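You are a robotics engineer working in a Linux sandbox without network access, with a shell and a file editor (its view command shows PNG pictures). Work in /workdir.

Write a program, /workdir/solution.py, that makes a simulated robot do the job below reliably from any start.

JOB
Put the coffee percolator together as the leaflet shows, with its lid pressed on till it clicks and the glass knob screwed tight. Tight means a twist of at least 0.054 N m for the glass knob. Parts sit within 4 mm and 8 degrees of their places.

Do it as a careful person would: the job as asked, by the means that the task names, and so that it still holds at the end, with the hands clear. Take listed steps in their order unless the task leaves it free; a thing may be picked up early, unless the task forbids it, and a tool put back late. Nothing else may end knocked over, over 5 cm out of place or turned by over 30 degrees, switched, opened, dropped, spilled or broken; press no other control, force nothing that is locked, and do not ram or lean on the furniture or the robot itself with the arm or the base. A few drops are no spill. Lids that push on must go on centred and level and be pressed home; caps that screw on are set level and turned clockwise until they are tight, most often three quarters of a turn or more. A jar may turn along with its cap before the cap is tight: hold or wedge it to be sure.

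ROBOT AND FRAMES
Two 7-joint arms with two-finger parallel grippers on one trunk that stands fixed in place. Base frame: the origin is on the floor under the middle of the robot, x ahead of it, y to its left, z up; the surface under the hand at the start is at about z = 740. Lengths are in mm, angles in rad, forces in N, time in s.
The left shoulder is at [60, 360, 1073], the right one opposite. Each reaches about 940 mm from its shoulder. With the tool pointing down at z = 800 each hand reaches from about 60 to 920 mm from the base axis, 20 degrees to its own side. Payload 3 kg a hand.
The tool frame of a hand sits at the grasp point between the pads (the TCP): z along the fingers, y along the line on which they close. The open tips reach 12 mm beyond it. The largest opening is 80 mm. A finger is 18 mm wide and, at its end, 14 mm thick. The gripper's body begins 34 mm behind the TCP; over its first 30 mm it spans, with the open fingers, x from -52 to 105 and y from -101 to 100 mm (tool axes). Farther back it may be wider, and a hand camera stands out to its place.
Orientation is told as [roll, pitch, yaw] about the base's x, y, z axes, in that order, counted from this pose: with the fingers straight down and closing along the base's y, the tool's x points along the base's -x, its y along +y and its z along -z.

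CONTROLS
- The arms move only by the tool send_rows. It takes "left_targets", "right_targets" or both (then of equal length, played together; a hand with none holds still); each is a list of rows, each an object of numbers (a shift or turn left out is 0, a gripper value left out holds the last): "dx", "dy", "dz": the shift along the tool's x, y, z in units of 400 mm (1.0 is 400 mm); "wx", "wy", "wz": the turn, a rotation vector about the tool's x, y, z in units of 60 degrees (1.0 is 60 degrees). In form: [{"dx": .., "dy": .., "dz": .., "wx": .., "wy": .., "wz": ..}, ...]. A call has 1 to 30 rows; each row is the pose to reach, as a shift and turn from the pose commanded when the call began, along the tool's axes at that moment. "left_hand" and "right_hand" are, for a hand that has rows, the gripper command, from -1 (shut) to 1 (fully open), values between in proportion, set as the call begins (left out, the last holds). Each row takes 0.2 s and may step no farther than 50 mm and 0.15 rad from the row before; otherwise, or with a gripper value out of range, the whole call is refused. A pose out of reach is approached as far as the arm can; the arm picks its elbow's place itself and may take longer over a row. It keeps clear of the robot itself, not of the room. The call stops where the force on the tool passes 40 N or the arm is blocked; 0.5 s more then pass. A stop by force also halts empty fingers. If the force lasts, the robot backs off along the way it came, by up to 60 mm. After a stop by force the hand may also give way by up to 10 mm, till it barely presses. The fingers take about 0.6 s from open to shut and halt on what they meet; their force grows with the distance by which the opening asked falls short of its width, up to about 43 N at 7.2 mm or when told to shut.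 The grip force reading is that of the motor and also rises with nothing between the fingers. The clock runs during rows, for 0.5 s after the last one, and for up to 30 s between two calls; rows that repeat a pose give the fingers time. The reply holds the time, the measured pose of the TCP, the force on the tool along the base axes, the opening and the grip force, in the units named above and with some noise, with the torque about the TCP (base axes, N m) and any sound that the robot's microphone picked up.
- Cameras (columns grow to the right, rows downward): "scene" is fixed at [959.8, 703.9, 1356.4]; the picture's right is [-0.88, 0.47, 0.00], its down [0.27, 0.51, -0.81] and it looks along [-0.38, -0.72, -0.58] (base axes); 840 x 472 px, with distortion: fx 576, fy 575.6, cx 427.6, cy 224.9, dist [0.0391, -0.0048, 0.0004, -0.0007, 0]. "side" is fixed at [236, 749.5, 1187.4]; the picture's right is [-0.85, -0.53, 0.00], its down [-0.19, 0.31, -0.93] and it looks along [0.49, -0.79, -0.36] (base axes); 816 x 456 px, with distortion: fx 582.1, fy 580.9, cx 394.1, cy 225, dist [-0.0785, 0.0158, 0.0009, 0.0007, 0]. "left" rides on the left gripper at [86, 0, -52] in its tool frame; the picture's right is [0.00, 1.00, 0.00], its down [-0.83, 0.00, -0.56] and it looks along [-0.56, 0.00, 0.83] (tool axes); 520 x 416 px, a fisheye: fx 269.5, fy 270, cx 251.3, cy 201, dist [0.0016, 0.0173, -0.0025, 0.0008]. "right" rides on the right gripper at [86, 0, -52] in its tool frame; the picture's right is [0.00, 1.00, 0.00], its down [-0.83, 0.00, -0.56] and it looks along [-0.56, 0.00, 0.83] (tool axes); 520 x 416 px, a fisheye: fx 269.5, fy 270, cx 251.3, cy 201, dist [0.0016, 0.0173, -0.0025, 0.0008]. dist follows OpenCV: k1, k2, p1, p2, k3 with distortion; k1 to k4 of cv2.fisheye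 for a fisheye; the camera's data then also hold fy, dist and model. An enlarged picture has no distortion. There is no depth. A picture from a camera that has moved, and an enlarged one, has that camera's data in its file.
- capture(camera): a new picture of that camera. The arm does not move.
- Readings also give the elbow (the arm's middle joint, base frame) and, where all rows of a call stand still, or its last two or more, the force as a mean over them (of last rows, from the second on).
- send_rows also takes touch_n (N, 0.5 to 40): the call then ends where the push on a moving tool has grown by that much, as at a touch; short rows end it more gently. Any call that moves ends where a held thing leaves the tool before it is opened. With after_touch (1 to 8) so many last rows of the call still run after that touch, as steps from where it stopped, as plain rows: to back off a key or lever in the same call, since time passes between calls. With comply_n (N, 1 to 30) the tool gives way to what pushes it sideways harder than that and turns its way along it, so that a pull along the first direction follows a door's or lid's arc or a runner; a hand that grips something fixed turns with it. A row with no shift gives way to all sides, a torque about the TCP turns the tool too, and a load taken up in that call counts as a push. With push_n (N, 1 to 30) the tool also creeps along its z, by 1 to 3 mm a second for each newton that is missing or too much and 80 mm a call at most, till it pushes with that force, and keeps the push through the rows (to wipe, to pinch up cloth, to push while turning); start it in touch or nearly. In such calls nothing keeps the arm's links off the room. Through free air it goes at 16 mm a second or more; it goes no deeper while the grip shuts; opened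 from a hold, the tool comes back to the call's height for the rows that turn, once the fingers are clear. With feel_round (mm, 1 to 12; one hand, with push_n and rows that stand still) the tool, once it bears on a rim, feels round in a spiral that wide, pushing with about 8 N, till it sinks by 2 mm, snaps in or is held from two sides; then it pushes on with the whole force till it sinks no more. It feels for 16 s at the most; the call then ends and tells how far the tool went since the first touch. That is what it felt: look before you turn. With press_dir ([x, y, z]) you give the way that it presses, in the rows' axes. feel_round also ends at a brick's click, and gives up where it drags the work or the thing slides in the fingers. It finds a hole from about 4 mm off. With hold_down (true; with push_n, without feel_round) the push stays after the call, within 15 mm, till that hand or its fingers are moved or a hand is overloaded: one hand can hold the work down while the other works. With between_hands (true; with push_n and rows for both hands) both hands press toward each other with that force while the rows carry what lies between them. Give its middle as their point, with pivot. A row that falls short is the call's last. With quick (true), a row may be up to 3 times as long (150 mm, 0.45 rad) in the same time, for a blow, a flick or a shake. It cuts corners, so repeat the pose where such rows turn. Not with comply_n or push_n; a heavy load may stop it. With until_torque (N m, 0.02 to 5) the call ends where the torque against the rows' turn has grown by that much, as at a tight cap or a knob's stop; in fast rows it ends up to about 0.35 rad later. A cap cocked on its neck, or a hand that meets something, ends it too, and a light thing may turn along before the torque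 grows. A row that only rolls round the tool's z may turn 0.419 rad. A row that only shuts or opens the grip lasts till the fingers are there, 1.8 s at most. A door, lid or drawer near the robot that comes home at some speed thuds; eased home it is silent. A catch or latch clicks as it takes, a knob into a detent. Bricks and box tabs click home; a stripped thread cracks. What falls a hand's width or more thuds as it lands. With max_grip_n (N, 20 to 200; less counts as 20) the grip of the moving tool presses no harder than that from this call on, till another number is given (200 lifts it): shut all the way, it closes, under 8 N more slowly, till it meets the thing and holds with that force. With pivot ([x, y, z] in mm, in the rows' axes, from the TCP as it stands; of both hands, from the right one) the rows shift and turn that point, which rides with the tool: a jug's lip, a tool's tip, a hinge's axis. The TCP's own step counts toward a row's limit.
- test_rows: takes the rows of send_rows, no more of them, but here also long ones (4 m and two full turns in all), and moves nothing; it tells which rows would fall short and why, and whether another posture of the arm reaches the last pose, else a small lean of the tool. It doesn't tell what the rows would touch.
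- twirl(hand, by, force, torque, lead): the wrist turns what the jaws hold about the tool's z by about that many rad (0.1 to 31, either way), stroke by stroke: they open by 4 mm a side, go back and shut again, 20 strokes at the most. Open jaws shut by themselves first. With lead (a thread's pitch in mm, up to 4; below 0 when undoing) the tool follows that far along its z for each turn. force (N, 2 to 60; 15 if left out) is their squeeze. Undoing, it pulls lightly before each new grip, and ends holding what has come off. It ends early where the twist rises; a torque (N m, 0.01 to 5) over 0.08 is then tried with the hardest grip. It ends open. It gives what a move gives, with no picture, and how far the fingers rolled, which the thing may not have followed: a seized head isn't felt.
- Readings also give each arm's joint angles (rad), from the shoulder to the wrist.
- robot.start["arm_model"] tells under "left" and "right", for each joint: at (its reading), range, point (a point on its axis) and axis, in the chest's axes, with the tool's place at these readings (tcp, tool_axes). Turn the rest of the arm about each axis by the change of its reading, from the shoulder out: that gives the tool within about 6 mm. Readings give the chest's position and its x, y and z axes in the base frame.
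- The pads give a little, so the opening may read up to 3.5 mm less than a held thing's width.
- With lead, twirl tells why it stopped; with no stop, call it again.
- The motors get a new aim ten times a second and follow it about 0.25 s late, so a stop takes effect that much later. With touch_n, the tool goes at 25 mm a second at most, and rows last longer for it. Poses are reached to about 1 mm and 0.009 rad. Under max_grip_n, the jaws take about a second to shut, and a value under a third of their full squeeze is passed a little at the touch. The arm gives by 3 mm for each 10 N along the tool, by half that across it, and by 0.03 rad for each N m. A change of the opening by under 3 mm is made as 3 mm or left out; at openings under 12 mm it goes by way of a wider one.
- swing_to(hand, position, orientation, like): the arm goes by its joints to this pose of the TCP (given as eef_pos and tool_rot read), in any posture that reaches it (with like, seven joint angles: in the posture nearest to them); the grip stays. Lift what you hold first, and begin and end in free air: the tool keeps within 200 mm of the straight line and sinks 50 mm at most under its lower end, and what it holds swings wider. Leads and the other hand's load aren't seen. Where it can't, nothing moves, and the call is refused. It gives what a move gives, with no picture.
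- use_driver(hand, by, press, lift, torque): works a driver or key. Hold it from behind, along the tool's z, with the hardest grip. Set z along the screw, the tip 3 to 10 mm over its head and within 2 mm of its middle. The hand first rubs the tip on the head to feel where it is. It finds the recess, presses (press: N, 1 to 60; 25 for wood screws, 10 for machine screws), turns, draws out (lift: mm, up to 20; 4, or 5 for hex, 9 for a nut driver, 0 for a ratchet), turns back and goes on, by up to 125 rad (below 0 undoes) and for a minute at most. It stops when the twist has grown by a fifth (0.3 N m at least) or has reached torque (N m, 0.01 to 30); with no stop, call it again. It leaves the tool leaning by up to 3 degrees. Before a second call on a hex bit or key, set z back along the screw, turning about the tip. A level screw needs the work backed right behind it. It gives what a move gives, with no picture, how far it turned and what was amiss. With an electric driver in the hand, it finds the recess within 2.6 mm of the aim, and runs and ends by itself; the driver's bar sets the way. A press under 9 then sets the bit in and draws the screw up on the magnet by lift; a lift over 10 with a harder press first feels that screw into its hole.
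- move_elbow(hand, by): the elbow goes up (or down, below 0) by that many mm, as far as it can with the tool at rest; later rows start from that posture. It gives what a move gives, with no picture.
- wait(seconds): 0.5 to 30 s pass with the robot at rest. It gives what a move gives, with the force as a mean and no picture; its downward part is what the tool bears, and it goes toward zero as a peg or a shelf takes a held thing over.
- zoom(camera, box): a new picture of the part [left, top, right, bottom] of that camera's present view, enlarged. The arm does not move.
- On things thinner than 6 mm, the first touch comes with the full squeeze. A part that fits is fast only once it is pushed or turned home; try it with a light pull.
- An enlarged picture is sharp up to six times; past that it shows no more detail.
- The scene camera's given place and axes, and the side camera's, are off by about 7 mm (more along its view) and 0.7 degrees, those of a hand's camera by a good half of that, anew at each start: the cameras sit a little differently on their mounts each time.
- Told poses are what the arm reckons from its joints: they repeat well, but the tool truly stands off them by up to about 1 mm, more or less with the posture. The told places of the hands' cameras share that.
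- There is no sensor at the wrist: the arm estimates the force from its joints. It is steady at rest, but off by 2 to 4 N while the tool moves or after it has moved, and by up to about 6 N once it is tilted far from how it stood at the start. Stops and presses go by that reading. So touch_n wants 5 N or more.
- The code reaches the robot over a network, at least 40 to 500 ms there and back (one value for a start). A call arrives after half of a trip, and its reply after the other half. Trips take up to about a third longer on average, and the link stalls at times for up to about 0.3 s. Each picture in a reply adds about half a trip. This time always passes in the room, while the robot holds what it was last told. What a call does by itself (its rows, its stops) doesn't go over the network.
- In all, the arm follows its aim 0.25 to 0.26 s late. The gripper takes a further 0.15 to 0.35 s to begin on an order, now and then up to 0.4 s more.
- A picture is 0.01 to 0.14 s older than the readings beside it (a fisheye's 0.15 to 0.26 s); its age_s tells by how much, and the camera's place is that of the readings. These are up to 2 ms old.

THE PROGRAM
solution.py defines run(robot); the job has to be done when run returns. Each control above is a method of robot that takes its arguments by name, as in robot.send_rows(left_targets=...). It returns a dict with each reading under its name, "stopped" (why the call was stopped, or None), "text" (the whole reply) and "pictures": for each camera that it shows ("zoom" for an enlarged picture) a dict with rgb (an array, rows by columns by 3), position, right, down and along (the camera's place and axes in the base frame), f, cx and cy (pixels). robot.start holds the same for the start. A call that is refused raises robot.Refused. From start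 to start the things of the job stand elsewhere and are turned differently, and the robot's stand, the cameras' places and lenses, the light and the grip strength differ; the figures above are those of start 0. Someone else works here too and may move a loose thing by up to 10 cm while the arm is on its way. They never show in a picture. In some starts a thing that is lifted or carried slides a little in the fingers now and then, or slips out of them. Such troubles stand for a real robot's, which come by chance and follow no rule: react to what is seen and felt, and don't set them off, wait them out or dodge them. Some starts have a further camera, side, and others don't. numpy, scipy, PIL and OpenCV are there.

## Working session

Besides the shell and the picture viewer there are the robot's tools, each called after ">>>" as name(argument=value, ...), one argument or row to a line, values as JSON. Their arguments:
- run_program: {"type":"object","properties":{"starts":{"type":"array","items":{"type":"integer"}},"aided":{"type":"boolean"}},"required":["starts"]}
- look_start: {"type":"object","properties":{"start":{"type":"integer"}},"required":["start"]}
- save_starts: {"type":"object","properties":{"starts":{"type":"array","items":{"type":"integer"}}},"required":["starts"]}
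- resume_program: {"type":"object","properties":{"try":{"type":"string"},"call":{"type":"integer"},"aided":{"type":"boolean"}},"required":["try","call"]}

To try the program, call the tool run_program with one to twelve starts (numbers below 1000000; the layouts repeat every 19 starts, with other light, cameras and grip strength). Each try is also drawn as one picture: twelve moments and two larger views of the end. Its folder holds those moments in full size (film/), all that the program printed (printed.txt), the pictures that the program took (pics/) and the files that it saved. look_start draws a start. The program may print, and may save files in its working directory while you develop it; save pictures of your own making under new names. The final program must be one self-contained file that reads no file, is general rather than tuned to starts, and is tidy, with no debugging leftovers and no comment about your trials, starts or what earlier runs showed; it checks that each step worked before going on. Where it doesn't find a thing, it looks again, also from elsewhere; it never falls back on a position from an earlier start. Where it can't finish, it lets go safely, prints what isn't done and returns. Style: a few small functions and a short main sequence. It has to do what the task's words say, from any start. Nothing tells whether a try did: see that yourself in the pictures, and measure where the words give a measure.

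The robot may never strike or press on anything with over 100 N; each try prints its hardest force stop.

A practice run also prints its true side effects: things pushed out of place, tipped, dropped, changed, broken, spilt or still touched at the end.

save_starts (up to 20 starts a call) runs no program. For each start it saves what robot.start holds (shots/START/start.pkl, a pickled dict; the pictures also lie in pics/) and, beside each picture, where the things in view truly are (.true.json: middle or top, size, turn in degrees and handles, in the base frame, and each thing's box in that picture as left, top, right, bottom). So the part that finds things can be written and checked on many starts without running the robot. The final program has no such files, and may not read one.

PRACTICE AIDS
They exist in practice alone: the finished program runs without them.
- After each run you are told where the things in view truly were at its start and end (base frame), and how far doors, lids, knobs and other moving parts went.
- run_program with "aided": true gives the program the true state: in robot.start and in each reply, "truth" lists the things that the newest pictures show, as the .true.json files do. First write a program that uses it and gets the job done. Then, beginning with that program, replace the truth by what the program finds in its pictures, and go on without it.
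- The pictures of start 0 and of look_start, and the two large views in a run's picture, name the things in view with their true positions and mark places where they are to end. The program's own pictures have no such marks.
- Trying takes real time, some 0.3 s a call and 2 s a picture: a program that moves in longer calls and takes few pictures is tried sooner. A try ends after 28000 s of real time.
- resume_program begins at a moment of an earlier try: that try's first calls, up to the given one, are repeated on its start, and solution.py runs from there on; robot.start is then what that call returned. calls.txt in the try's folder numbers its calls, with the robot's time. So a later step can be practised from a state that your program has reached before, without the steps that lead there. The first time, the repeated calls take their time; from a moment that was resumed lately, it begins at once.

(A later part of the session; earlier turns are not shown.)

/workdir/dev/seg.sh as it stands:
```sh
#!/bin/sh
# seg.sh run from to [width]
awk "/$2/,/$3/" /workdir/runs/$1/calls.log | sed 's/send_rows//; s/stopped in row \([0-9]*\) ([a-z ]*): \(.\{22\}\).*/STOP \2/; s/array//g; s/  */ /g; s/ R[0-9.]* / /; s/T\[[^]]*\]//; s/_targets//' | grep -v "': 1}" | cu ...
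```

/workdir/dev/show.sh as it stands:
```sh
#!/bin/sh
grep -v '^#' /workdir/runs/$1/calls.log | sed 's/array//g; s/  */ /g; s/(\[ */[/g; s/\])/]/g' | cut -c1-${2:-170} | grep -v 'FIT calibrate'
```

```bash
cd /workdir; cat src/b_arm.py
```

```text
# ---------------------------------------------------------------- moving

class Arm:
    """One arm with its hand camera. A held part is load, and held is its pose in the tool's frame."""

    def __init__(self, robot, side):
        self.robot, self.side, self.mount = robot, side, np.zeros(6)
        self.shoulder = np.add(robot.start["chest position"], robot.start["arm_model"][side]["point"][0])
        self.outward = np.sign(self.shoulder[1])
        self.load, self.held, self.heard = None, None, ""
        self.arrived = self.read(robot.start, np.zeros(6))

    def read(self, reply, goal):
        """Take in a reply. Tells whether the tool is at the goal (x, y, z, roll, pitch, yaw)."""
        self.pos = np.array(reply[self.side + "_eef_pos"])
        self.angles = wrap(np.array(reply[self.side + "_tool_rot"]), goal[3:])
        self.axes = tool_axes(self.angles)
        self.width = reply[self.side + "_grip_width"]
        self.heard += str(reply.get("heard") or "")
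        placed = np.linalg.norm(self.pos - goal[:3]) < 3 and not reply.get("stopped")
        turned = Rotation.from_matrix(self.axes.T @ tool_axes(goal[3:])).magnitude() < 0.025
        self.aim = np.r_[goal[:3] if placed else self.pos, goal[3:] if turned else self.angles]
        return placed and turned

    def send(self, path, opening=None, **options):
        """One call along a path of poses. Tells whether it was stopped."""
        frame = tool_axes(self.aim[3:])
        shifts = [(pose[:3] - self.aim[:3]) @ frame / 400 for pose in path]
        turns = [Rotation.from_matrix(frame.T @ tool_axes(pose[3:])).as_rotvec(degrees=True) / 60 for pose in path]
        rows = np.c_[shifts, turns].tolist()
        options[self.side + "_targets"] = [dict(zip(("dx", "dy", "dz", "wx", "wy", "wz"), row)) for row in rows]
        if opening is not None:
            options[self.side + "_hand"] = opening / 40 - 1
        reply = self.robot.send_rows(**options)
        self.arrived = self.read(reply, path[-1])
        if self.load and self.width < 3:
            name, self.load = self.load.name, None
            raise Retry(f"the {name} slipped out of the fingers")
        return bool(reply["stopped"])

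    def move(self, pos=None, angles=None, step=35, **options):
        """Go straight to a pose in rows of step mm. Tells whether it was stopped on the way."""
        goal = np.r_[self.aim[:3] if pos is None else pos, self.aim[3:] if angles is None else angles]
        way = goal - self.aim
        count = int(np.ceil(max(np.linalg.norm(way[:3]) / step, np.abs(way[3:]).sum() / 0.13, 1)))
        path = [*np.linspace(self.aim, goal, count + 1)[1:], goal]
        while len(path) > 22:
            if self.send(path[:20], **options) or not self.arrived:
                return True
            path = path[20:]
        return self.send(path, **options)

    def go(self, pos=None, angles=None, **options):
        """A move that has to arrive."""
        for _ in range(3):
            require(not self.move(pos, angles, **options), f"the {self.side} hand met something on its way")
            if self.arrived:
                return
        raise Retry(f"the {self.side} hand didn't get to its place")

    def stand(self, rows=6, **options):
        return self.send([self.aim] * rows, **options)

    def lower(self, height, force=8):
        """Go down gently to a height. Tells whether it touched something before."""
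        return self.move(np.r_[self.aim[:2], height], step=7, touch_n=force)

    def safe_height(self, angles=(0, 0, 0)):
        """From here up, the hand and its load pass over everything on the table."""
        below = -self.held.foot @ tool_axes(angles)[2] if self.load else 0
        return TABLE + 180 + max(35, below) + 70 * abs(np.sin(angles[1]))

    def rise(self):
        height = self.safe_height(self.aim[3:])
        if self.pos[2] < height - 35:
            self.go(self.aim[:3] + 25 * UP, step=8)
        if self.pos[2] < height - 8:
            self.go(self.reachable(np.r_[self.aim[:2], height], self.aim[3:]), step=25)

    def travel(self, pos, angles=(0, 0, 0), **options):
        """Up, across and gently down to a pose."""
        self.rise()
        height = max(pos[2], self.safe_height(angles))
        self.go(self.reachable(np.r_[pos[:2], height], angles), angles, **options)
        if pos[2] < height - 1:
            self.go(pos, step=10, touch_n=10)

    def park(self):
        home = np.array([420, 430 * self.outward, 1070])
        if np.linalg.norm(self.pos - home) > 10:
            self.travel(home)

    def steer(self, offset, target):
        """Bring a point that rides with the tool over the target, by the measured pose."""
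        for gain in (0.8, 0.6, 0.6, 0.5, 0.5):
            miss = (target - self.pos - self.axes @ offset) * LEVEL
            if np.linalg.norm(miss) < 0.5:
                break
            self.move(self.aim[:3] + gain * miss)

    def overreach(self, pos, angles=(0, 0, 0)):
        """By how much the wrist would be too far from the shoulder."""
        axes = tool_axes(angles)
        wrist = (pos - 207 * axes[:, 2] - self.shoulder) @ axes
        return np.hypot(np.hypot(*wrist[:2]) - 88, wrist[2]) - 708

    def reachable(self, pos, angles=(0, 0, 0), spare=0):
        """The place, drawn toward the shoulder till the arm gets there."""
        while self.overreach(pos, angles) > -spare and apart(pos, self.shoulder) > 300:
            pos = pos + 2 * unit((self.shoulder - pos) * LEVEL)
        return pos

    def downward(self):
        """Straight down, in the tool's axes."""
        return (-self.axes[2]).tolist()

    def carried(self):
        """The load's pose in the base frame."""
        return Pose(self.pos + self.axes @ self.held.foot, self.axes @ self.held.axis)

    def hold(self, part, at, point, axis):
        """Note how the part lies in the hand, gripped at a point that far up its axis. The jaws centre it."""
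        axis = unit(axis @ self.axes * [1, 0, 1])
        self.load, self.held = part, Pose((point - self.pos) @ self.axes * [1, 0, 1] - at * axis, axis)

    def study_load(self):
        """See whether a steel part has slid in the fingers."""
        pose = self.carried()
        view = self.zoom(middle_of(self.load, pose), 80)
        guesses = [Pose(pose.foot - slide * UP, pose.axis) for slide in (0, 9, 18, 27)]
        seen = fit([view], self.load, guesses, (6, 3, 5), 0.15)
        if seen:
            self.held = Pose((seen.foot - self.pos) @ self.axes, seen.axis @ self.axes)

    def upright(self):
        """The tool's angles that stand the load upright. For one that was lying, the hand comes from its own side."""
        x, y, z = self.held.axis
        pitch = np.arctan2(x, -z)
        return np.array([0, min(pitch, 1.36), self.outward * np.pi / 2 if pitch > 0.8 else 0])

    def set_on(self, place, clearance):
        """Lower the load upright from that far above a place. Tells how far above it its foot came to rest."""
        angles = self.upright()
        offset = tool_axes(angles) @ self.held.foot
        self.travel(place + clearance * UP - offset, angles)
        for gap in (12, -8):
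            self.steer(self.held.foot, place)
            if self.lower(place[2] - offset[2] + gap):
                break
        return self.carried().foot[2] - place[2]

    def release(self):
        self.load = None
        self.stand(opening=min(80, self.width + 16))

    def zoom(self, point, size):
        """An enlarged view of what lies within size mm of a point."""
        lens = self.robot.start["pictures"][self.side]
        q = (point - self.pos - self.axes @ CAMERA_AT) @ self.axes @ CAMERA_AXES
        middle = unit(q[:2]) * np.arccos(unit(q)[2]) * lens["f"] + [lens["cx"], lens["cy"]]
        half = np.clip(lens["f"] * np.arctan(size / np.linalg.norm(q)), 44, 200)
        middle = np.clip(middle, half, np.array(lens["rgb"].shape[1::-1]) - 1 - half)
        box = np.r_[middle - half, middle + half].astype(int).tolist()
        self.stand(1)
        return View(self.robot.zoom(camera=self.side, box=box)["pictures"]["zoom"], self.mount)

    def look(self, point, size, distance=230, yaw=0.0, aside=(0, -0.25)):
        """Bring the camera about that far from a point, with the point aside of the picture's middle, and zoom."""
        axes = tool_axes((0, 0, yaw))
        sight = axes @ CAMERA_AXES @ unit(np.r_[(-0.6 * self.outward, -0.15) if self.load else aside, 1.0])
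        height = self.safe_height() - CAMERA_AT[2] - point[2]
        pos = point - max(distance, height / -sight[2]) * sight - axes @ CAMERA_AT
        self.travel(self.reachable(pos, spare=10), (0, 0, yaw))
        return self.zoom(point, size)

    def overview(self, spot):
        self.travel(np.array([spot[0], spot[1] * self.outward, 1080]))
        self.stand(1)
        return View(self.robot.capture(camera=self.side)["pictures"][self.side], self.mount)
```

```bash
cd /workdir; cat src/c_job.py
```

```text
# ---------------------------------------------------------------- the job

LOOKOUTS = [(520, 260), (600, 40), (420, 420), (400, 100), (700, 330)]
CALIBRATION_VIEWS = [(220, 0, (0, -0.2)), (220, 1.3, (0.2, -0.2)), (360, 0.6, (-0.3, -0.3)),
                     (360, -0.6, (0.3, -0.3)), (220, -1.3, (-0.2, -0.2))]
LONG_STROKES, SHORT_STROKE = (1.5, 1.5, 1.5, 1.0), 0.3
SCREWING_PUSH = 12
KNOB_TOP, FINGERTIP = 185, 12.6


class Job:
    """Both arms and what they know of the table."""

    def __init__(self, robot):
        self.robot, self.arms = robot, [Arm(robot, side) for side in ("left", "right")]
        self.pot, self.views = POT, []
        self.first, self.last = {}, {}
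        self.lifted, self.vain_grips = [], []
        self.misses, self.long_strokes = 0, iter(LONG_STROKES)

    def use(self, arm):
        """Only one arm is over the table at a time."""
        for other in self.arms:
            if other is not arm:
                other.park()
        return arm

    def nearest(self, place):
        """The nearest arm with an empty hand."""
        return min((arm for arm in self.arms if not arm.load), key=lambda arm: apart(arm.shoulder, place))

    def holder(self):
        return next((arm for arm in self.arms if arm.load), None)

    def survey(self, part, spot):
        """The places on the table that look most like the part, with each hand over a spot on its side."""
        views = [self.use(arm).overview(spot) for arm in self.arms]
        for fallen in (False, True) if part is STEM else (False,):
            grids = [grid(view.origin * LEVEL + [180, 0, TABLE], 280, 5 if fallen else 3) for view in views]
            scores = np.concatenate([likeness(view, part, area + 3 * UP, fallen) for view, area in zip(views, grids)])
            places = np.concatenate(grids)
            if part.seat:
                scores[apart(places, self.last["pot"]) < 58] = -np.inf
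            for _ in range(3):
                best = places[scores.argmax()]
                scores[apart(places, best) < 30] = -np.inf
                yield best

    def candidates(self, part):
        """Places where the part may be: where it was last, on the table, in or on the pot, seen from elsewhere."""
        if part.name in self.last:
            yield self.last[part.name]
        yield from self.survey(part, LOOKOUTS[0])
        if part in self.lifted and part is not KNOB:
            yield from (self.last["pot"] + height * UP for height in (part.seat, POT.height))
        for spot in LOOKOUTS[1:]:
            yield from self.survey(part, spot)

    def inspect(self, part, place, arm):
        """The part's pose from a close look at a place, or None. One far from the middle gets a second look."""
        radii, heights, _ = np.transpose(part.rings)
        size, yaws = 40 + max(radii.max(), np.ptp(heights) / 2), (0, 1.2) if part.fallen else (0,)
        for _ in range(2):
            self.views = [self.use(arm).look(place + heights.mean() * UP, size, yaw=yaw) for yaw in yaws]
            pose = recognise(self.views, part, place)
            if not pose or apart(middle_of(part, pose), place) < 15:
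                break
            place = np.r_[middle_of(part, pose)[:2], place[2]]
        return pose

    def locate(self, part, arm=None):
        """The part's pose. A place where it couldn't be gripped twice is passed over."""
        for place in self.candidates(part):
            pose = self.inspect(part, place, arm or self.nearest(place))
            if pose:
                place = np.r_[middle_of(part, pose)[:2], place[2]]
                if not part.seat or sum(apart(place, other) < 15 for other in self.vain_grips) < 2:
                    self.last[part.name] = place
                    self.first.setdefault(part.name, place)
                    return pose
        self.vain_grips.clear()
        raise Retry(f"the {part.name} is nowhere to be seen")

    def find_pot(self, arm):
        self.locate(self.pot, arm)
        return self.last["pot"]

    def find_handle(self, arm):
        """The pot's foot and the way its handle points."""
        foot = self.find_pot(arm)
        return foot, handle_bearing(self.views[0], foot)

    def calibrate(self, arm):
        """Find how the camera sits on its mount, so that views of the pot from all sides agree."""
        foot, rim, shots = self.find_pot(arm), POT.height * UP, []
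        for distance, yaw, aside in CALIBRATION_VIEWS:
            view = arm.look(foot + rim, 75, distance, yaw, aside)
            pose = fit([view], POT, [Pose(foot)], (15, 15, 15), 0.02)
            require(pose, "the pot is no longer where it was")
            shots.append((view.picture, (pose.foot + rim[2] * pose.axis - view.origin) @ view.axes, pose.axis @ view.axes))

        def errors(x):
            out = [x[:6] * [0.1, 0.1, 0.05, 0.4, 0.4, 0.4]]
            for picture, middle, axis in shots:
                view = View(picture, x[:6])
                out += [(view.origin + view.axes @ middle - rim - np.r_[x[6:], TABLE]) / 0.3, (view.axes @ axis)[:2] / 0.002]
            return np.concatenate(out)

        best = least_squares(errors, np.r_[arm.mount, foot[:2]], loss="soft_l1")
        arm.mount = best.x[:6]
        require(np.abs(best.fun).mean() < 2, "the views of the pot don't agree")

    def bring_pot_to(self, arm, part):
        """If the arm can't reach over the pot with this part, the other one slides the pot toward it."""
        above = self.last["pot"] + (165 + max(part.grip, 35)) * UP
        angles = arm.upright() if arm.load else np.zeros(3)
        if arm.overreach(above, angles) <= 3:
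            return False
        helper = self.nearest(above)
        foot, handle = self.find_handle(helper)
        yaw = (handle + 1.3) % np.pi - 1.3
        if self.pot is POT:
            rim = [foot + side * 49 * heading(yaw + np.pi / 2) + 131 * UP for side in (-1, 1)]
            helper.travel(min(rim, key=helper.overreach), (0, 0, yaw), opening=24)
        else:
            helper.travel(foot + (LID.seat + LID.grip) * UP, (0, 0, yaw), opening=52)
        helper.stand(opening=0)
        shift = arm.reachable(above, angles, spare=2) - above
        helper.go(helper.aim[:3] + shift, step=4)
        helper.release()
        self.last["pot"] = foot + shift
        return True

    def approach(self, arm, point, axis):
        """The tool's angles for a grip: in reach, clear of the pot, and such that the jaws right a leaning part."""
        if axis[2] < 0.8:
            ahead = bearing(point - arm.shoulder)
            return 0, -0.31, np.clip(wrap(bearing(-axis), ahead + 0.55), ahead - 1.8, ahead + 2.9)

        def cost(angles):
            pot = ((self.last["pot"] - point) * LEVEL @ tool_axes(angles))[:2]
            gap = np.linalg.norm(pot - np.clip(pot, [-52, -101], [110, 101]))
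            return (500 * (arm.overreach(point + 40 * UP, angles) > 0) + max(0, 110 - gap)
                    + 200 * abs(axis @ heading(angles[2])) - 200 * angles[1] + 4 * abs(angles[2]))

        return min(((0, pitch, yaw) for pitch in (0, -0.15, -0.3) for yaw in np.arange(-1.2, 1.9, 0.2)), key=cost)

    def pick(self, part):
        """Find the part, look once more from just above it, grip and lift it. Gives the arm."""
        pose = self.locate(part)
        arm = self.nearest(pose.foot)
        if self.bring_pot_to(arm, part):
            pose = self.locate(part, arm)
        self.vain_grips.append(self.last[part.name])
        standing = pose.axis[2] > 0.8
        at = part.grip if standing else part.fallen[2]
        point = pose.foot + at * pose.axis
        self.use(arm).travel(point + 40 * UP, self.approach(arm, point, pose.axis), opening=part.width + 22)
        pose = fit([arm.zoom(middle_of(part, pose), 45 if part is KNOB else 85)], part, [pose], (4, 4, 0.5), 0.02)
        require(pose, f"the {part.name} is no longer where it was")
        point = pose.foot + at * pose.axis
        arm.steer(np.zeros(3), point)
        if arm.lower(point[2]):
            require(arm.pos[2] < point[2] + (4 if standing else 12), f"the fingers met something by the {part.name}")
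            arm.go(arm.aim[:3] + UP)
        arm.stand(opening=0)
        require(abs(arm.width - part.width) < 3, f"the fingers didn't get the {part.name}")
        self.vain_grips.clear()
        self.lifted.append(part)
        arm.hold(part, at, point, UP if standing else unit(unit(pose.axis * LEVEL) + part.fallen[1] * UP))
        arm.rise()
        return arm

    def put_down(self, arm):
        """Stand the load where it was first found."""
        place = self.last[arm.load.name] = arm.reachable(self.first[arm.load.name], spare=20)
        self.use(arm).set_on(place, 70)
        arm.release()

    def take(self, part):
        """The arm that holds the part well. It takes anew what it holds askew or has failed with three times."""
        arm = self.holder() or self.pick(part)
        if self.misses % 4 == 3 or (part is not KNOB and abs(arm.upright()[1]) > 0.2):
            self.put_down(arm)
            arm = self.pick(part)
        return arm

    def insert(self, arm, part):
        """Lower the held part on its seat. After a miss of the stem's tip, the aim spirals out round it."""
        centre = target = self.find_pot(arm)
        if self.bring_pot_to(arm, part):
            centre = target = self.find_pot(arm)
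        if part in (BASKET, PLATE):
            tip = fit(self.views, STEM_TIP, [Pose(centre + STEM.seat * UP)], (7, 7, 0), 0)
            require(tip, "the stem doesn't show in the pot")
            target = tip.foot - STEM.seat * UP + 1.1 * np.sqrt(self.misses) * heading(2.4 * self.misses)
        if part is not KNOB:
            arm.travel(arm.reachable(target * LEVEL + arm.safe_height() * UP))
            arm.study_load()
        self.misses += 1
        above = arm.set_on(target + part.seat * UP, max(STEM.seat + STEM.height - part.seat, 4) + 14)
        if part in (LID, KNOB) and 3.5 < above < 16:
            arm.stand(push_n=8, feel_round=5, press_dir=arm.downward())
            above = arm.carried().foot[2] - TABLE - part.seat
        require(-2.5 < above < (8 if part is KNOB else 3.5), f"the {part.name} stopped {above:.0f} mm off its seat")
        self.misses = 0
        if part in (BASKET, PLATE):
            arm.steer(arm.held.foot, centre)

    def press_lid(self, arm):
        for force in (12, 20, 30):
            if "snap" not in arm.heard:
                arm.stand(9, push_n=force, press_dir=arm.downward())
        require("snap" in arm.heard, "the lid didn't click")
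        self.pot = CLOSED_POT

    def check(self, arm, part):
        """See that a part sits in the middle of the pot."""
        centre = self.find_pot(arm)
        self.last[part.name] = centre + part.seat * UP
        pose = fit(self.views, STEM_TIP if part is STEM else part, [Pose(centre + part.seat * UP)], (7, 7, 0), 0)
        require(pose and apart(pose.foot, centre) < 3, f"the {part.name} doesn't sit in its place")

    def put_in(self, part):
        arm = self.take(part)
        arm.heard = ""
        self.insert(arm, part)
        if part is LID:
            self.press_lid(arm)
        arm.release()
        if part not in (LID, KNOB):
            self.check(arm, part)

    def stroke(self, arm, foot, angle):
        """Turn the knob clockwise while pressing the pot on the table."""
        arm.travel(foot + (KNOB.seat + KNOB.grip - 2) * UP, (0, 0, angle / 2), opening=46)
        arm.steer(np.zeros(3), foot)
        arm.stand(opening=0)
        require(abs(arm.width - KNOB.width) < 3, "the fingers didn't get the knob")
        arm.stand(push_n=SCREWING_PUSH)
        arm.move(angles=np.r_[arm.aim[3:5], -angle / 2], push_n=SCREWING_PUSH)
        arm.release()

    def tighten(self):
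        """Screw the knob down till it drags the pressed pot round, which takes well over the twist asked for."""
        arm = self.nearest(self.last["pot"])
        foot, handle = self.find_handle(arm)
        for _ in range(18):
            angle = next(self.long_strokes, SHORT_STROKE)
            self.stroke(arm, foot, angle)
            (foot, handle), before = self.find_handle(arm), (foot, handle)
            if apart(foot, before[0]) < 8 and 0.6 * SHORT_STROKE < wrap(before[1] - handle) < angle + 0.12:
                return
        raise Retry("the knob doesn't get tight")

    def knob_height(self):
        """Feel how far the top of the knob is above its place."""
        arm = self.nearest(self.last["pot"])
        home = self.find_pot(arm) + (KNOB_TOP + FINGERTIP) * UP
        arm.travel(home + 20 * UP, opening=0)
        arm.lower(home[2] - 8)
        return arm.pos[2] - home[2]

    def screw_on_knob(self):
        """Set the knob in the lid unless it is there, and tighten it. One that jams is undone for another try."""
        if self.holder() or KNOB not in self.lifted or self.knob_height() < -5:
            self.put_in(KNOB)
        self.tighten()
        if self.knob_height() > 2.3:
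            arm = self.nearest(self.last["pot"])
            for angle in LONG_STROKES:
                self.stroke(arm, self.find_pot(arm), -angle)
            self.long_strokes = iter(LONG_STROKES)
            raise Retry("the knob jammed before it was down")

    def persist(self, step, *args):
        """Try a step till it works. Tells whether it did."""
        for _ in range(12):
            try:
                step(*args)
                return True
            except (Retry, self.robot.Refused) as trouble:
                print("Trying again:", trouble)
                for arm in self.arms:
                    if not arm.load and arm.pos[2] < arm.safe_height() - 10:
                        arm.release()
        return False

    def clear_hands(self):
        if self.holder():
            self.put_down(self.holder())
        for arm in self.arms:
            arm.park()


def run(robot):
    job = Job(robot)
    steps = [(f"calibrate the {arm.side} camera", job.calibrate, arm) for arm in job.arms]
    steps += [(f"put in the {part.name}", job.put_in, part) for part in (STEM, BASKET, PLATE, LID)]
    steps += [("screw on the glass knob", job.screw_on_knob)]
    while steps and job.persist(*steps[0][1:]):
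        print("Done:", steps.pop(0)[0])
    if steps:
        print("Not done:", "; ".join(step[0] for step in steps))
    job.persist(job.clear_hands)
```

```bash
cd /workdir; cat dev/hook.py; ls runs | tail -15; cat runs/021_start87/printed.txt | cut -c1-200 | head -80
```

```text
# ---- development hooks
import inspect as _inspect
_S = {}
_polish, _fit, _run, _handle, _print = polish, fit, run, handle_bearing, print
def _truth_of(name):
    r = _S.get('truth')
    if not r: return ''
    t = r.get(name.split()[-1] if name != 'tip of the stem' else 'stem')
    if not t: return ''
    f = np.r_[t['centre'][:2], t['foot_top_z'][0]].astype(float)
    if name == 'pot':
        y = np.radians(t['yaw']); f -= 8 * np.array([np.cos(y), np.sin(y), 0])
    return f"truth {f.round(1)} t{t['tilt']} y{t['yaw']}"
def polish(*a):
    r = _polish(*a); _S.setdefault('scores', []).append(round(float(r[0]), 2)); return r
def fit(views, part, guesses, shift, lean):
    _S['scores'] = []
    r = _fit(views, part, guesses, shift, lean)
    who = _inspect.stack()[1].function
    share = [[round(np.sum(np.abs(misses(v, g, edge_pixels(v, g, r, .5), r)) < .3) / 90, 1).item() for g in part.rings] for v in views] if r and part is not KNOB else ''
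    gl = [round(float(glassiness(v, np.array([r.foot + 17 * r.axis] * 2), 50)[0]), 2) for v in views] if r and part is KNOB else ''
    print(f"  FIT {who} {part.name} {_S['scores']}", (r.foot.round(1), (r.axis * 100).round(1)) if r else ('None', guesses[0].foot.round()), share, gl, _truth_of(part.name), file=LOG)
    return r
def handle_bearing(view, foot):
    r = _handle(view, foot); _print('  HANDLE', round(np.degrees(r), 1), _truth_of('pot'), _truth_of('knob'), file=LOG); return r
def print(*a, **k):
    if k: return _print(*a, **k)
    _print(*a); _print('>>', *a, file=LOG)
class Spy(Logged):
    def __getattr__(self, name):
        f = Logged.__getattr__(self, name)
        def call(**kw):
            r = f(**kw)
            if r.get('truth'): _S['truth'] = truth(r)
            return r
        return call
_kh = Job.knob_height
def _k(self):
    r = _kh(self); print("top", round(r, 1)); return r
Job.knob_height = _k
_cal = Job.calibrate
def _c(self, arm):
    _cal(self, arm); print('  MOUNT', arm.side, arm.mount, file=LOG)
Job.calibrate = _c
def run(robot):
    t = _time.time()
    try: _run(Spy(robot, LAYOUT))
    finally: print('real time', round(_time.time() - t), 'cpu', round(_time.process_time()))
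LAYOUT = 0
020_start80
020_start81
020_start82
021_start83
021_start84
021_start85
021_start86
021_start87
021_start88
021_start89
021_start90
021_start91
021_start92
021_start93
021_start94
PLAN {'pump stem': (3, 0.8314355334260762), 'glass knob': (3, 0.2683906027545233)} {'pump stem': array([-5.74,  1.75,  0.  ])}
Done: calibrate the left camera
Done: calibrate the right camera
TEST DROP pump stem 3 [ 748.5  169.3 1027.8]
Trying again: the pump stem slipped out of the fingers
TEST AIM OFF pump stem [-5.74  1.75  0.  ]
Trying again: the pump stem stopped 131 mm off its seat
Done: put in the pump stem
Trying again: the basket is no longer where it was
Trying again: the basket slipped out of the fingers
Done: put in the basket
Trying again: the spreader plate slipped out of the fingers
Done: put in the spreader plate
Done: put in the lid
Trying again: the glass knob slipped out of the fingers
top -6.7
Trying again: the fingers didn't get the glass knob
top -6.4
Trying again: the fingers didn't get the glass knob
top -7.1
Trying again: the fingers didn't get the glass knob
top -6.5
Trying again: the fingers didn't get the glass knob
top -6.6
Trying again: the glass knob is nowhere to be seen
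Trying again: the left hand didn't get to its place
Trying again: the left hand didn't get to its place
Trying again: the left hand didn't get to its place
Trying again: the left hand didn't get to its place
Trying again: the left hand didn't get to its place
Trying again: the left hand didn't get to its place
Not done: screw on the glass knob
real time 1472 cpu 91
```

```bash
cd /workdir; dev/show.sh 021_start87 200 | tail -n +1 | grep -n "" | sed -n '1,400p' | grep -n -i "knob" | head -60
```

```text
1:1:>> PLAN {'pump stem': (3, 0.8314355334260762), 'glass knob': (3, 0.2683906027545233)} {'pump stem': [-5.74, 1.75, 0. ]}
58:58: FIT recognise glass knob [0.35, 0.33, 0.11, 0.11] ([597. , -330.5, 741.6], [-6.7, -0.4, 99.8]) [0.38, 0.32] truth [ 596. -331. 739.] t8 y82.0
59:59: FIT pick glass knob [0.36] ([597.8, -330.8, 742.1], [-8.1, -0.8, 99.7]) [0.49] truth [ 596. -331. 739.] t8 y82.0
60:60:>> Trying again: the glass knob slipped out of the fingers
63:63: FIT recognise glass knob [0.07, 0.06, 0.1, 0.1] ('None', [594., -323., 744.]) truth [ 530. -403. 734.] t90 y106.0
64:64: FIT recognise glass knob [0.16, 0.15, 0.35, 0.35] ([513.9, -407.5, 756. ], [96.3, 27. , 0.3]) [0.39, 0.33] truth [ 530. -403. 734.] t90 y106.0
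65:65: FIT pick glass knob [0.42] ([517.1, -408.3, 755.7], [96.5, 26.1, 0. ]) [0.54] truth [ 530. -403. 734.] t90 y106.0
66:66:>> Trying again: the fingers didn't get the glass knob
69:69: FIT recognise glass knob [0.16, 0.17, 0.33, 0.31] ([512.9, -405.6, 755.9], [97.9, 20.4, 0.3]) [0.38, 0.31] truth [ 530. -403. 734.] t90 y102.0
70:70: FIT pick glass knob [0.46] ([516.1, -406.1, 755.8], [98.2, 18.9, -0.3]) [0.54] truth [ 530. -403. 734.] t90 y102.0
71:71:>> Trying again: the fingers didn't get the glass knob
74:74: FIT recognise glass knob [0.18, 0.16, 0.33, 0.3] ([513.2, -405.4, 755.1], [97.9, 20.3, -0. ]) [0.38, 0.31] truth [ 530. -402. 734.] t90 y101.0
75:75: FIT recognise glass knob [0.17, 0.16, 0.33, 0.29] ([513.1, -405.8, 755.7], [97.7, 21.4, 0.3]) [0.39, 0.32] truth [ 530. -402. 734.] t90 y101.0
76:76: FIT recognise glass knob [0.22, 0.22, 0.21, 0.2] ([622.6, -366. , 737.7], [-1.9, 0.5, 100. ]) [0.1, 0.1] truth [ 530. -402. 734.] t90 y101.0
77:77: FIT pick glass knob [0.2] ([624.6, -365. , 738.1], [-3.5, 0.9, 99.9]) [0.08] truth [ 530. -402. 734.] t90 y101.0
78:78:>> Trying again: the fingers didn't get the glass knob
81:81: FIT recognise glass knob [0.23, 0.23, 0.21, 0.21] ([622.5, -365.7, 737.3], [-0.1, -0.8, 100. ]) [0.1, 0.11] truth [ 530. -402. 734.] t90 y101.0
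82:82: FIT pick glass knob [0.2] ([624.3, -365.1, 737.7], [-0.6, -0.4, 100. ]) [0.07] truth [ 530. -402. 734.] t90 y101.0
83:83:>> Trying again: the fingers didn't get the glass knob
86:86: FIT recognise glass knob [0.23, 0.23, 0.2, 0.21] ([622.9, -365.8, 737.5], [-2.5, 1.3, 100. ]) [0.1, 0.11] truth [ 530. -402. 734.] t90 y101.0
87:87: FIT recognise glass knob [0.17, 0.16, 0.33, 0.29] ([513.2, -405.8, 755.2], [97.8, 21.1, 1.1]) [0.39, 0.32] truth [ 530. -402. 734.] t90 y101.0
88:88: FIT recognise glass knob [0.22, 0.23, 0.21, 0.21] ([622.6, -365.2, 738.3], [-2. , -0.7, 100. ]) [0.1, 0.09] truth [ 530. -402. 734.] t90 y101.0
89:89: FIT recognise glass knob [0.02, 0.02, 0.03, 0.03] ('None', [880., 137., 744.]) truth [ 530. -402. 734.] t90 y101.0
90:90: FIT recognise glass knob [0.11, 0.1, 0.08, 0.07] ('None', [728., -13., 744.]) truth [ 530. -402. 734.] t90 y101.0
91:91: FIT recognise glass knob [0.05, 0.05, 0.06, 0.06] ('None', [762., -43., 744.]) truth [ 530. -402. 734.] t90 y101.0
92:92: FIT recognise glass knob [0.19, 0.19, 0.18, 0.17] ('None', [868., 224., 744.]) truth [ 530. -402. 734.] t90 y101.0
93:93: FIT recognise glass knob [0.17, 0.17, 0.32, 0.29] ([513.3, -405.6, 755.9], [97.6, 21.8, 0.2]) [0.38, 0.3] truth [ 530. -402. 734.] t90 y101.0
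94:94: FIT recognise glass knob [0.07, 0.07, 0.15, 0.11] ('None', [312., -642., 744.]) truth [ 530. -402. 734.] t90 y101.0
95:95: FIT recognise glass knob [0.12, 0.11, 0.16, 0.13] ('None', [325., 585., 744.]) truth [ 530. -402. 734.] t90 y101.0
96:96: FIT recognise glass knob [0.06, 0.08, 0.13, 0.11] ('None', [329., 363., 744.]) truth [ 530. -402. 734.] t90 y101.0
97:97: FIT recognise glass knob [0.11, 0.11, 0.11, 0.11] ('None', [710., -24., 744.]) truth [ 530. -402. 734.] t90 y101.0
98:98: FIT recognise glass knob [0.02, 0.02, 0.02, 0.02] ('None', [681., -108., 744.]) truth [ 530. -402. 734.] t90 y101.0
99:99: FIT recognise glass knob [0.1, 0.09, 0.15, 0.15] ('None', [1065., -244., 744.]) truth [ 530. -402. 734.] t90 y101.0
100:100: FIT recognise glass knob [0.23, 0.19, 0.12, 0.12] ('None', [680., -339., 744.]) truth [ 530. -402. 734.] t90 y101.0
101:101: FIT recognise glass knob [0.04, 0.05, 0.08, 0.09] ('None', [1076., 474., 744.]) truth [ 530. -402. 734.] t90 y101.0
102:102:>> Trying again: the glass knob is nowhere to be seen
109:109:>> Not done: screw on the glass knob
```

```bash
cd /workdir; dev/seg.sh 021_start87 'FIT recognise glass knob .0.16, 0.15' 'FIT recognise glass knob .0.18' 230 | head -90
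```

```text
 FIT recognise glass knob [0.16, 0.15, 0.35, 0.35] (([ 513.9, -407.5, 756. ]), ([96.3, 27. , 0.3])) [0.39, 0.33] truth [ 530. -403. 734.] t90 y106.0
#370 {'right': 16, 'right_hand': 0.26} | t583.9 [530.2, -402.8, 977.0] [0.004, -0.302, 2.813] F[0.3, -1.0, 1.2]  w50.0 g0.1 
#371 {'touch_n': 10, 'right': 20} | t591.9 [530.4, -403.4, 796.2] [0.004, -0.302, 2.812] F[-1.3, -0.7, 1.3]  w50.0 g0.0 
#373 zoom {'camera': 'right', 'box': [151, 126, 349, 324]}
 FIT pick glass knob [0.42] (([ 517.1, -408.3, 755.7]), ([96.5, 26.1, 0. ])) [0.54] truth [ 530. -403. 734.] t90 y106.0
#374 {'right': 2} | t594.0 [533.0, -404.2, 796.2] [0.004, -0.302, 2.812] F[-1.4, -0.1, 1.1]  w50.0 g0.0 
#375 {'right': 2} | t595.0 [534.1, -403.6, 796.2] [0.004, -0.302, 2.812] F[-1.1, 0.1, 0.7]  w50.0 g0.1 
#376 {'right': 2} | t596.0 [533.0, -404.1, 796.2] [0.004, -0.302, 2.812] F[-0.3, 0.4, 0.8]  w50.0 g0.0 
#377 {'right': 2} | t596.9 [533.0, -404.1, 796.2] [0.004, -0.302, 2.812] F[-0.4, 0.6, 0.7]  w50.0 g0.1 
#378 {'right': 2} | t597.9 [533.8, -403.8, 796.3] [0.004, -0.302, 2.812] F[-1.0, 0.7, 0.7]  w50.0 g0.1 
#379 {'touch_n': 8, 'right': 7} | t600.3 [533.9, -403.9, 756.5] [0.004, -0.302, 2.812] F[-0.9, 0.1, 2.7]  w50.0 g0.2 
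#380 {'right': 6, 'right_hand': -1.0} | t602.5 [533.9, -403.9, 756.6] [0.002, -0.302, 2.812] F[-0.8, 0.0, 2.6]  w32.2 g38.6 
>> Trying again: the fingers didn't get the glass knob
#381 {'right': 6, 'right_hand': 0.21} | t604.7 [533.9, -403.9, 756.6] [0.002, -0.302, 2.812] F[-0.8, 0.2, 2.8]  w48.1 g0.0 
#382 {'right': 5} | t606.3 [534.4, -403.7, 781.1] [0.004, -0.302, 2.812] F[-0.8, -1.6, 0.3]  w48.1 g0.1 
#383 {'right': 9} | t608.7 [532.9, -403.1, 976.9] [0.004, -0.302, 2.812] F[-1.5, 0.2, -1.0]  w48.1 g0.1 
#384 {'right': 20} | t613.3 [438.1, -425.1, 1054.9] [-0.009, -0.056, 0.468] F[0.2, 0.4, 0.1]  w48.1 g0.0 
#385 {'right': 5} | t614.8 [419.5, -429.6, 1070.2] [-0.005, -0.007, 0.002] F[0.6, 1.3, -0.1]  w48.1 g0.1 
#386 {'left': 16} | t618.6 [744.6, 31.8, 1056.3] [-0.004, 0.002, 0.002] F[-0.7, 1.0, 1.4]  w0.0 g29.4 
#388 zoom {'camera': 'left', 'box': [145, 50, 345, 250]}
 FIT recognise pot [0.85] (([752.7, 26. , 740.2]), ([ -0. , 0.2, 100. ])) [[1.0, 0.7, 1.0]] truth [753.7 26.7 740. ] t0 y-135.0
#389 {'left': 4, 'left_hand': -1.0} | t621.1 [752.1, 25.3, 958.4] [-0.004, 0.002, 0.002] F[-0.2, 0.4, 0.7]  w0.0 g29.1 
#390 {'touch_n': 8, 'left': 5} | t623.0 [751.7, 24.4, 931.2] [-0.004, 0.002, 0.002] F[-0.3, 1.3, 0.5]  w0.0 g29.7 
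>> top -6.4
#391 {'left': 3} | t624.2 [752.1, 24.4, 956.4] [-0.006, 0.002, 0.002] F[0.2, -0.4, 1.3]  w0.0 g28.9 
#392 {'left': 17} | t628.2 [418.9, 428.2, 1069.9] [-0.006, 0.0, 0.002] F[0.2, -0.7, -0.1]  w0.0 g29.3 
#393 {'right': 6} | t630.0 [523.1, -402.2, 955.0] [-0.005, -0.006, 0.003] F[0.6, -0.6, 0.8]  w48.1 g0.0 
#395 zoom {'camera': 'right', 'box': [196, 79, 306, 189]}
#396 {'right': 11} | t633.7 [527.6, -409.8, 955.2] [-0.002, 0.003, 1.204] F[-0.9, 0.7, 0.6]  w48.1 g0.1 
#398 zoom {'camera': 'right', 'box': [196, 81, 306, 190]}
 FIT recognise glass knob [0.16, 0.17, 0.33, 0.31] (([ 512.9, -405.6, 755.9]), ([97.9, 20.4, 0.3])) [0.38, 0.31] truth [ 530. -403. 734.] t90 y102.0
#399 {'right': 16, 'right_hand': 0.26} | t640.5 [529.0, -401.8, 976.9] [0.002, -0.307, 2.812] F[0.5, 0.0, 0.4]  w51.1 g0.1 
#400 {'touch_n': 10, 'right': 20} | t648.5 [529.7, -402.7, 796.2] [0.002, -0.307, 2.81] F[-0.2, 0.4, 1.4]  w51.1 g0.0 
#402 zoom {'camera': 'right', 'box': [151, 125, 349, 323]}
 FIT pick glass knob [0.46] (([ 516.1, -406.1, 755.8]), ([98.2, 18.9, -0.3])) [0.54] truth [ 530. -403. 734.] t90 y102.0
#403 {'right': 2} | t650.6 [532.6, -403.5, 796.4] [0.002, -0.307, 2.81] F[0.1, 0.1, 0.7]  w51.1 g0.0 
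#404 {'right': 2} | t651.5 [532.6, -403.5, 796.5] [0.002, -0.307, 2.81] F[0.2, 0.2, 0.8]  w51.1 g0.1 
#405 {'right': 2} | t652.5 [532.0, -402.8, 796.4] [0.002, -0.307, 2.81] F[0.1, -0.3, 0.2]  w51.1 g0.1 
#406 {'right': 2} | t653.5 [533.0, -402.1, 796.3] [0.002, -0.307, 2.81] F[-0.6, -0.1, 0.9]  w51.1 g0.0 
#407 {'right': 2} | t654.5 [533.5, -403.2, 796.3] [0.002, -0.307, 2.81] F[-0.3, 0.5, 0.8]  w51.1 g0.1 
#408 {'touch_n': 8, 'right': 7} | t656.9 [532.9, -403.1, 756.3] [0.002, -0.307, 2.81] F[-0.1, -0.3, 2.2]  w51.1 g0.1 
#409 {'right': 6, 'right_hand': -1.0} | t659.1 [532.9, -403.1, 756.3] [0.002, -0.307, 2.81] F[0.0, -0.2, 2.1]  w32.0 g37.5 
>> Trying again: the fingers didn't get the glass knob
#410 {'right': 6, 'right_hand': 0.2} | t661.3 [532.9, -403.1, 756.3] [0.002, -0.307, 2.81] F[-0.1, -0.3, 2.1]  w48.0 g0.0 
#411 {'right': 5} | t662.9 [533.1, -403.0, 780.6] [0.002, -0.307, 2.81] F[0.6, -0.6, 0.5]  w48.0 g0.1 
#412 {'right': 9} | t665.2 [532.1, -402.2, 977.1] [0.002, -0.307, 2.81] F[-0.1, 1.7, -0.1]  w48.0 g0.0 
#413 {'right': 20} | t669.8 [441.6, -424.4, 1051.4] [-0.003, -0.064, 0.566] F[-0.8, -0.2, 1.1]  w48.0 g0.1 
#414 {'right': 6} | t671.6 [419.0, -429.9, 1069.6] [-0.005, -0.007, 0.002] F[-1.3, -1.1, 1.3]  w48.0 g0.1 
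#415 {'left': 16} | t675.4 [743.7, 31.7, 1056.7] [-0.003, 0.003, 0.002] F[0.5, 0.3, -0.8]  w0.0 g29.3 
#417 zoom {'camera': 'left', 'box': [145, 51, 345, 250]}
 FIT recognise pot [0.86] (([752.9, 26.2, 740.3]), ([ -0.2, 0.1, 100. ])) [[1.0, 0.8, 1.0]] truth [753.7 26.7 740. ] t0 y-135.0
#418 {'left': 4, 'left_hand': -1.0} | t677.9 [751.7, 25.0, 958.4] [-0.003, 0.002, 0.002] F[-0.9, 0.1, 2.9]  w0.0 g29.8 
#419 {'touch_n': 8, 'left': 5} | t679.8 [752.1, 24.4, 930.5] [-0.003, 0.002, 0.002] F[1.3, 0.6, 1.4]  w0.0 g29.1 
>> top -7.1
#420 {'left': 3} | t681.0 [752.0, 24.6, 956.7] [-0.005, 0.002, 0.002] F[0.8, 1.0, -0.4]  w0.0 g29.5 
#421 {'left': 17} | t685.1 [418.6, 428.4, 1070.2] [-0.005, 0.002, 0.002] F[0.3, 0.0, 0.1]  w0.0 g29.8 
#422 {'right': 6} | t686.9 [522.3, -402.0, 954.9] [-0.007, -0.005, 0.003] F[-2.0, -1.1, 1.1]  w48.0 g0.1 
#424 zoom {'camera': 'right', 'box': [197, 79, 307, 189]}
#425 {'right': 11} | t690.6 [526.7, -408.6, 955.1] [-0.003, 0.0, 1.206] F[-1.2, -1.1, 2.1]  w48.0 g0.1 
#427 zoom {'camera': 'right', 'box': [196, 80, 306, 189]}
 FIT recognise glass knob [0.18, 0.16, 0.33, 0.3] (([ 513.2, -405.4, 755.1]), ([97.9, 20.3, -0. ])) [0.38, 0.31] truth [ 530. -402. 734.] t90 y101.0
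```

```bash
cd /workdir; dev/seg.sh 021_start87 'nowhere' 'Not done' 260 | head -30; ls runs/021_start87 runs/021_start87/film
```

```text
>> Trying again: the glass knob is nowhere to be seen
#640 {'left': 14} | t1051.6 [758.9, 96.4, 1041.6] [-0.005, -0.001, 0.175] F[0.1, -0.5, -1.2]  w0.0 g30.1 
#641 {'left': 3} | t1052.4 [758.7, 94.6, 1042.8] [-0.005, -0.001, 0.175] F[-1.1, -0.4, -0.5]  w0.0 g29.1 
#642 {'left': 3} | t1053.2 [758.2, 93.3, 1043.0] [-0.005, -0.002, 0.166] F[-1.1, 0.2, 0.5]  w0.0 g30.0 
>> Trying again: the left hand didn't get to its place
#643 {'left': 3} | t1053.9 [757.2, 93.2, 1042.9] [-0.005, -0.002, 0.166] F[-0.8, 0.3, 0.6]  w0.0 g29.5 
#644 {'left': 3} | t1054.7 [756.9, 91.5, 1042.9] [-0.005, -0.002, 0.166] F[-1.1, 0.2, 0.7]  w0.0 g29.3 
#645 {'left': 3} | t1055.5 [755.8, 90.9, 1043.0] [-0.005, -0.002, 0.157] F[-1.4, 0.6, 0.0]  w0.0 g29.3 
>> Trying again: the left hand didn't get to its place
#646 {'left': 3} | t1056.3 [755.4, 89.6, 1043.1] [-0.005, -0.002, 0.157] F[-1.4, 0.0, -0.8]  w0.0 g29.6 
#647 {'left': 3} | t1057.1 [755.0, 88.2, 1043.3] [-0.005, -0.002, 0.149] F[-0.2, -0.1, -0.5]  w0.0 g29.5 
#648 {'left': 3} | t1057.8 [754.1, 87.9, 1044.2] [-0.005, -0.002, 0.149] F[-0.1, 0.7, -1.3]  w0.0 g29.5 
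>> Trying again: the left hand didn't get to its place
#649 {'left': 3} | t1058.6 [754.6, 87.2, 1044.2] [-0.005, -0.002, 0.149] F[-1.2, 0.6, -1.1]  w0.0 g29.8 
#650 {'left': 3} | t1059.4 [753.8, 85.9, 1044.1] [-0.014, -0.004, 0.139] F[-0.6, 0.4, -0.2]  w0.0 g29.5 
#651 {'left': 3} | t1060.2 [753.1, 85.5, 1044.0] [-0.014, -0.004, 0.139] F[-0.1, -0.2, -1.1]  w0.0 g29.5 
>> Trying again: the left hand didn't get to its place
#652 {'left': 3} | t1061.0 [752.5, 84.0, 1044.2] [-0.014, -0.004, 0.139] F[-0.2, -0.7, -0.4]  w0.0 g29.6 
#653 {'left': 3} | t1061.8 [751.9, 83.8, 1044.2] [-0.014, -0.003, 0.131] F[-0.9, -0.8, -0.2]  w0.0 g29.6 
#654 {'left': 3} | t1062.5 [751.4, 82.3, 1044.4] [-0.014, -0.003, 0.131] F[-0.4, -0.2, -0.1]  w0.0 g29.1 
>> Trying again: the left hand didn't get to its place
#655 {'left': 3} | t1063.3 [751.4, 82.3, 1044.4] [-0.014, -0.003, 0.131] F[-0.4, -0.1, -0.1]  w0.0 g30.0 
#656 {'left': 3} | t1064.1 [751.1, 80.9, 1045.6] [-0.013, -0.003, 0.122] F[-0.2, -0.8, 0.3]  w0.0 g29.7 
#657 {'left': 3} | t1064.9 [750.6, 80.0, 1045.8] [-0.011, -0.012, 0.124] F[0.7, -0.2, 1.8]  w0.0 g29.9 
>> Trying again: the left hand didn't get to its place
>> Not done: screw on the glass knob
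runs/021_start87:
calls.log
calls.txt
film
film.png
pics
printed.txt
solution.py

runs/021_start87/film:
00_0s.png
01_42s.png
02_88s.png
03_127s.png
04_177s.png
05_254s.png
06_355s.png
07_492s.png
08_685s.png
09_807s.png
10_944s.png
11_1069s.png
```

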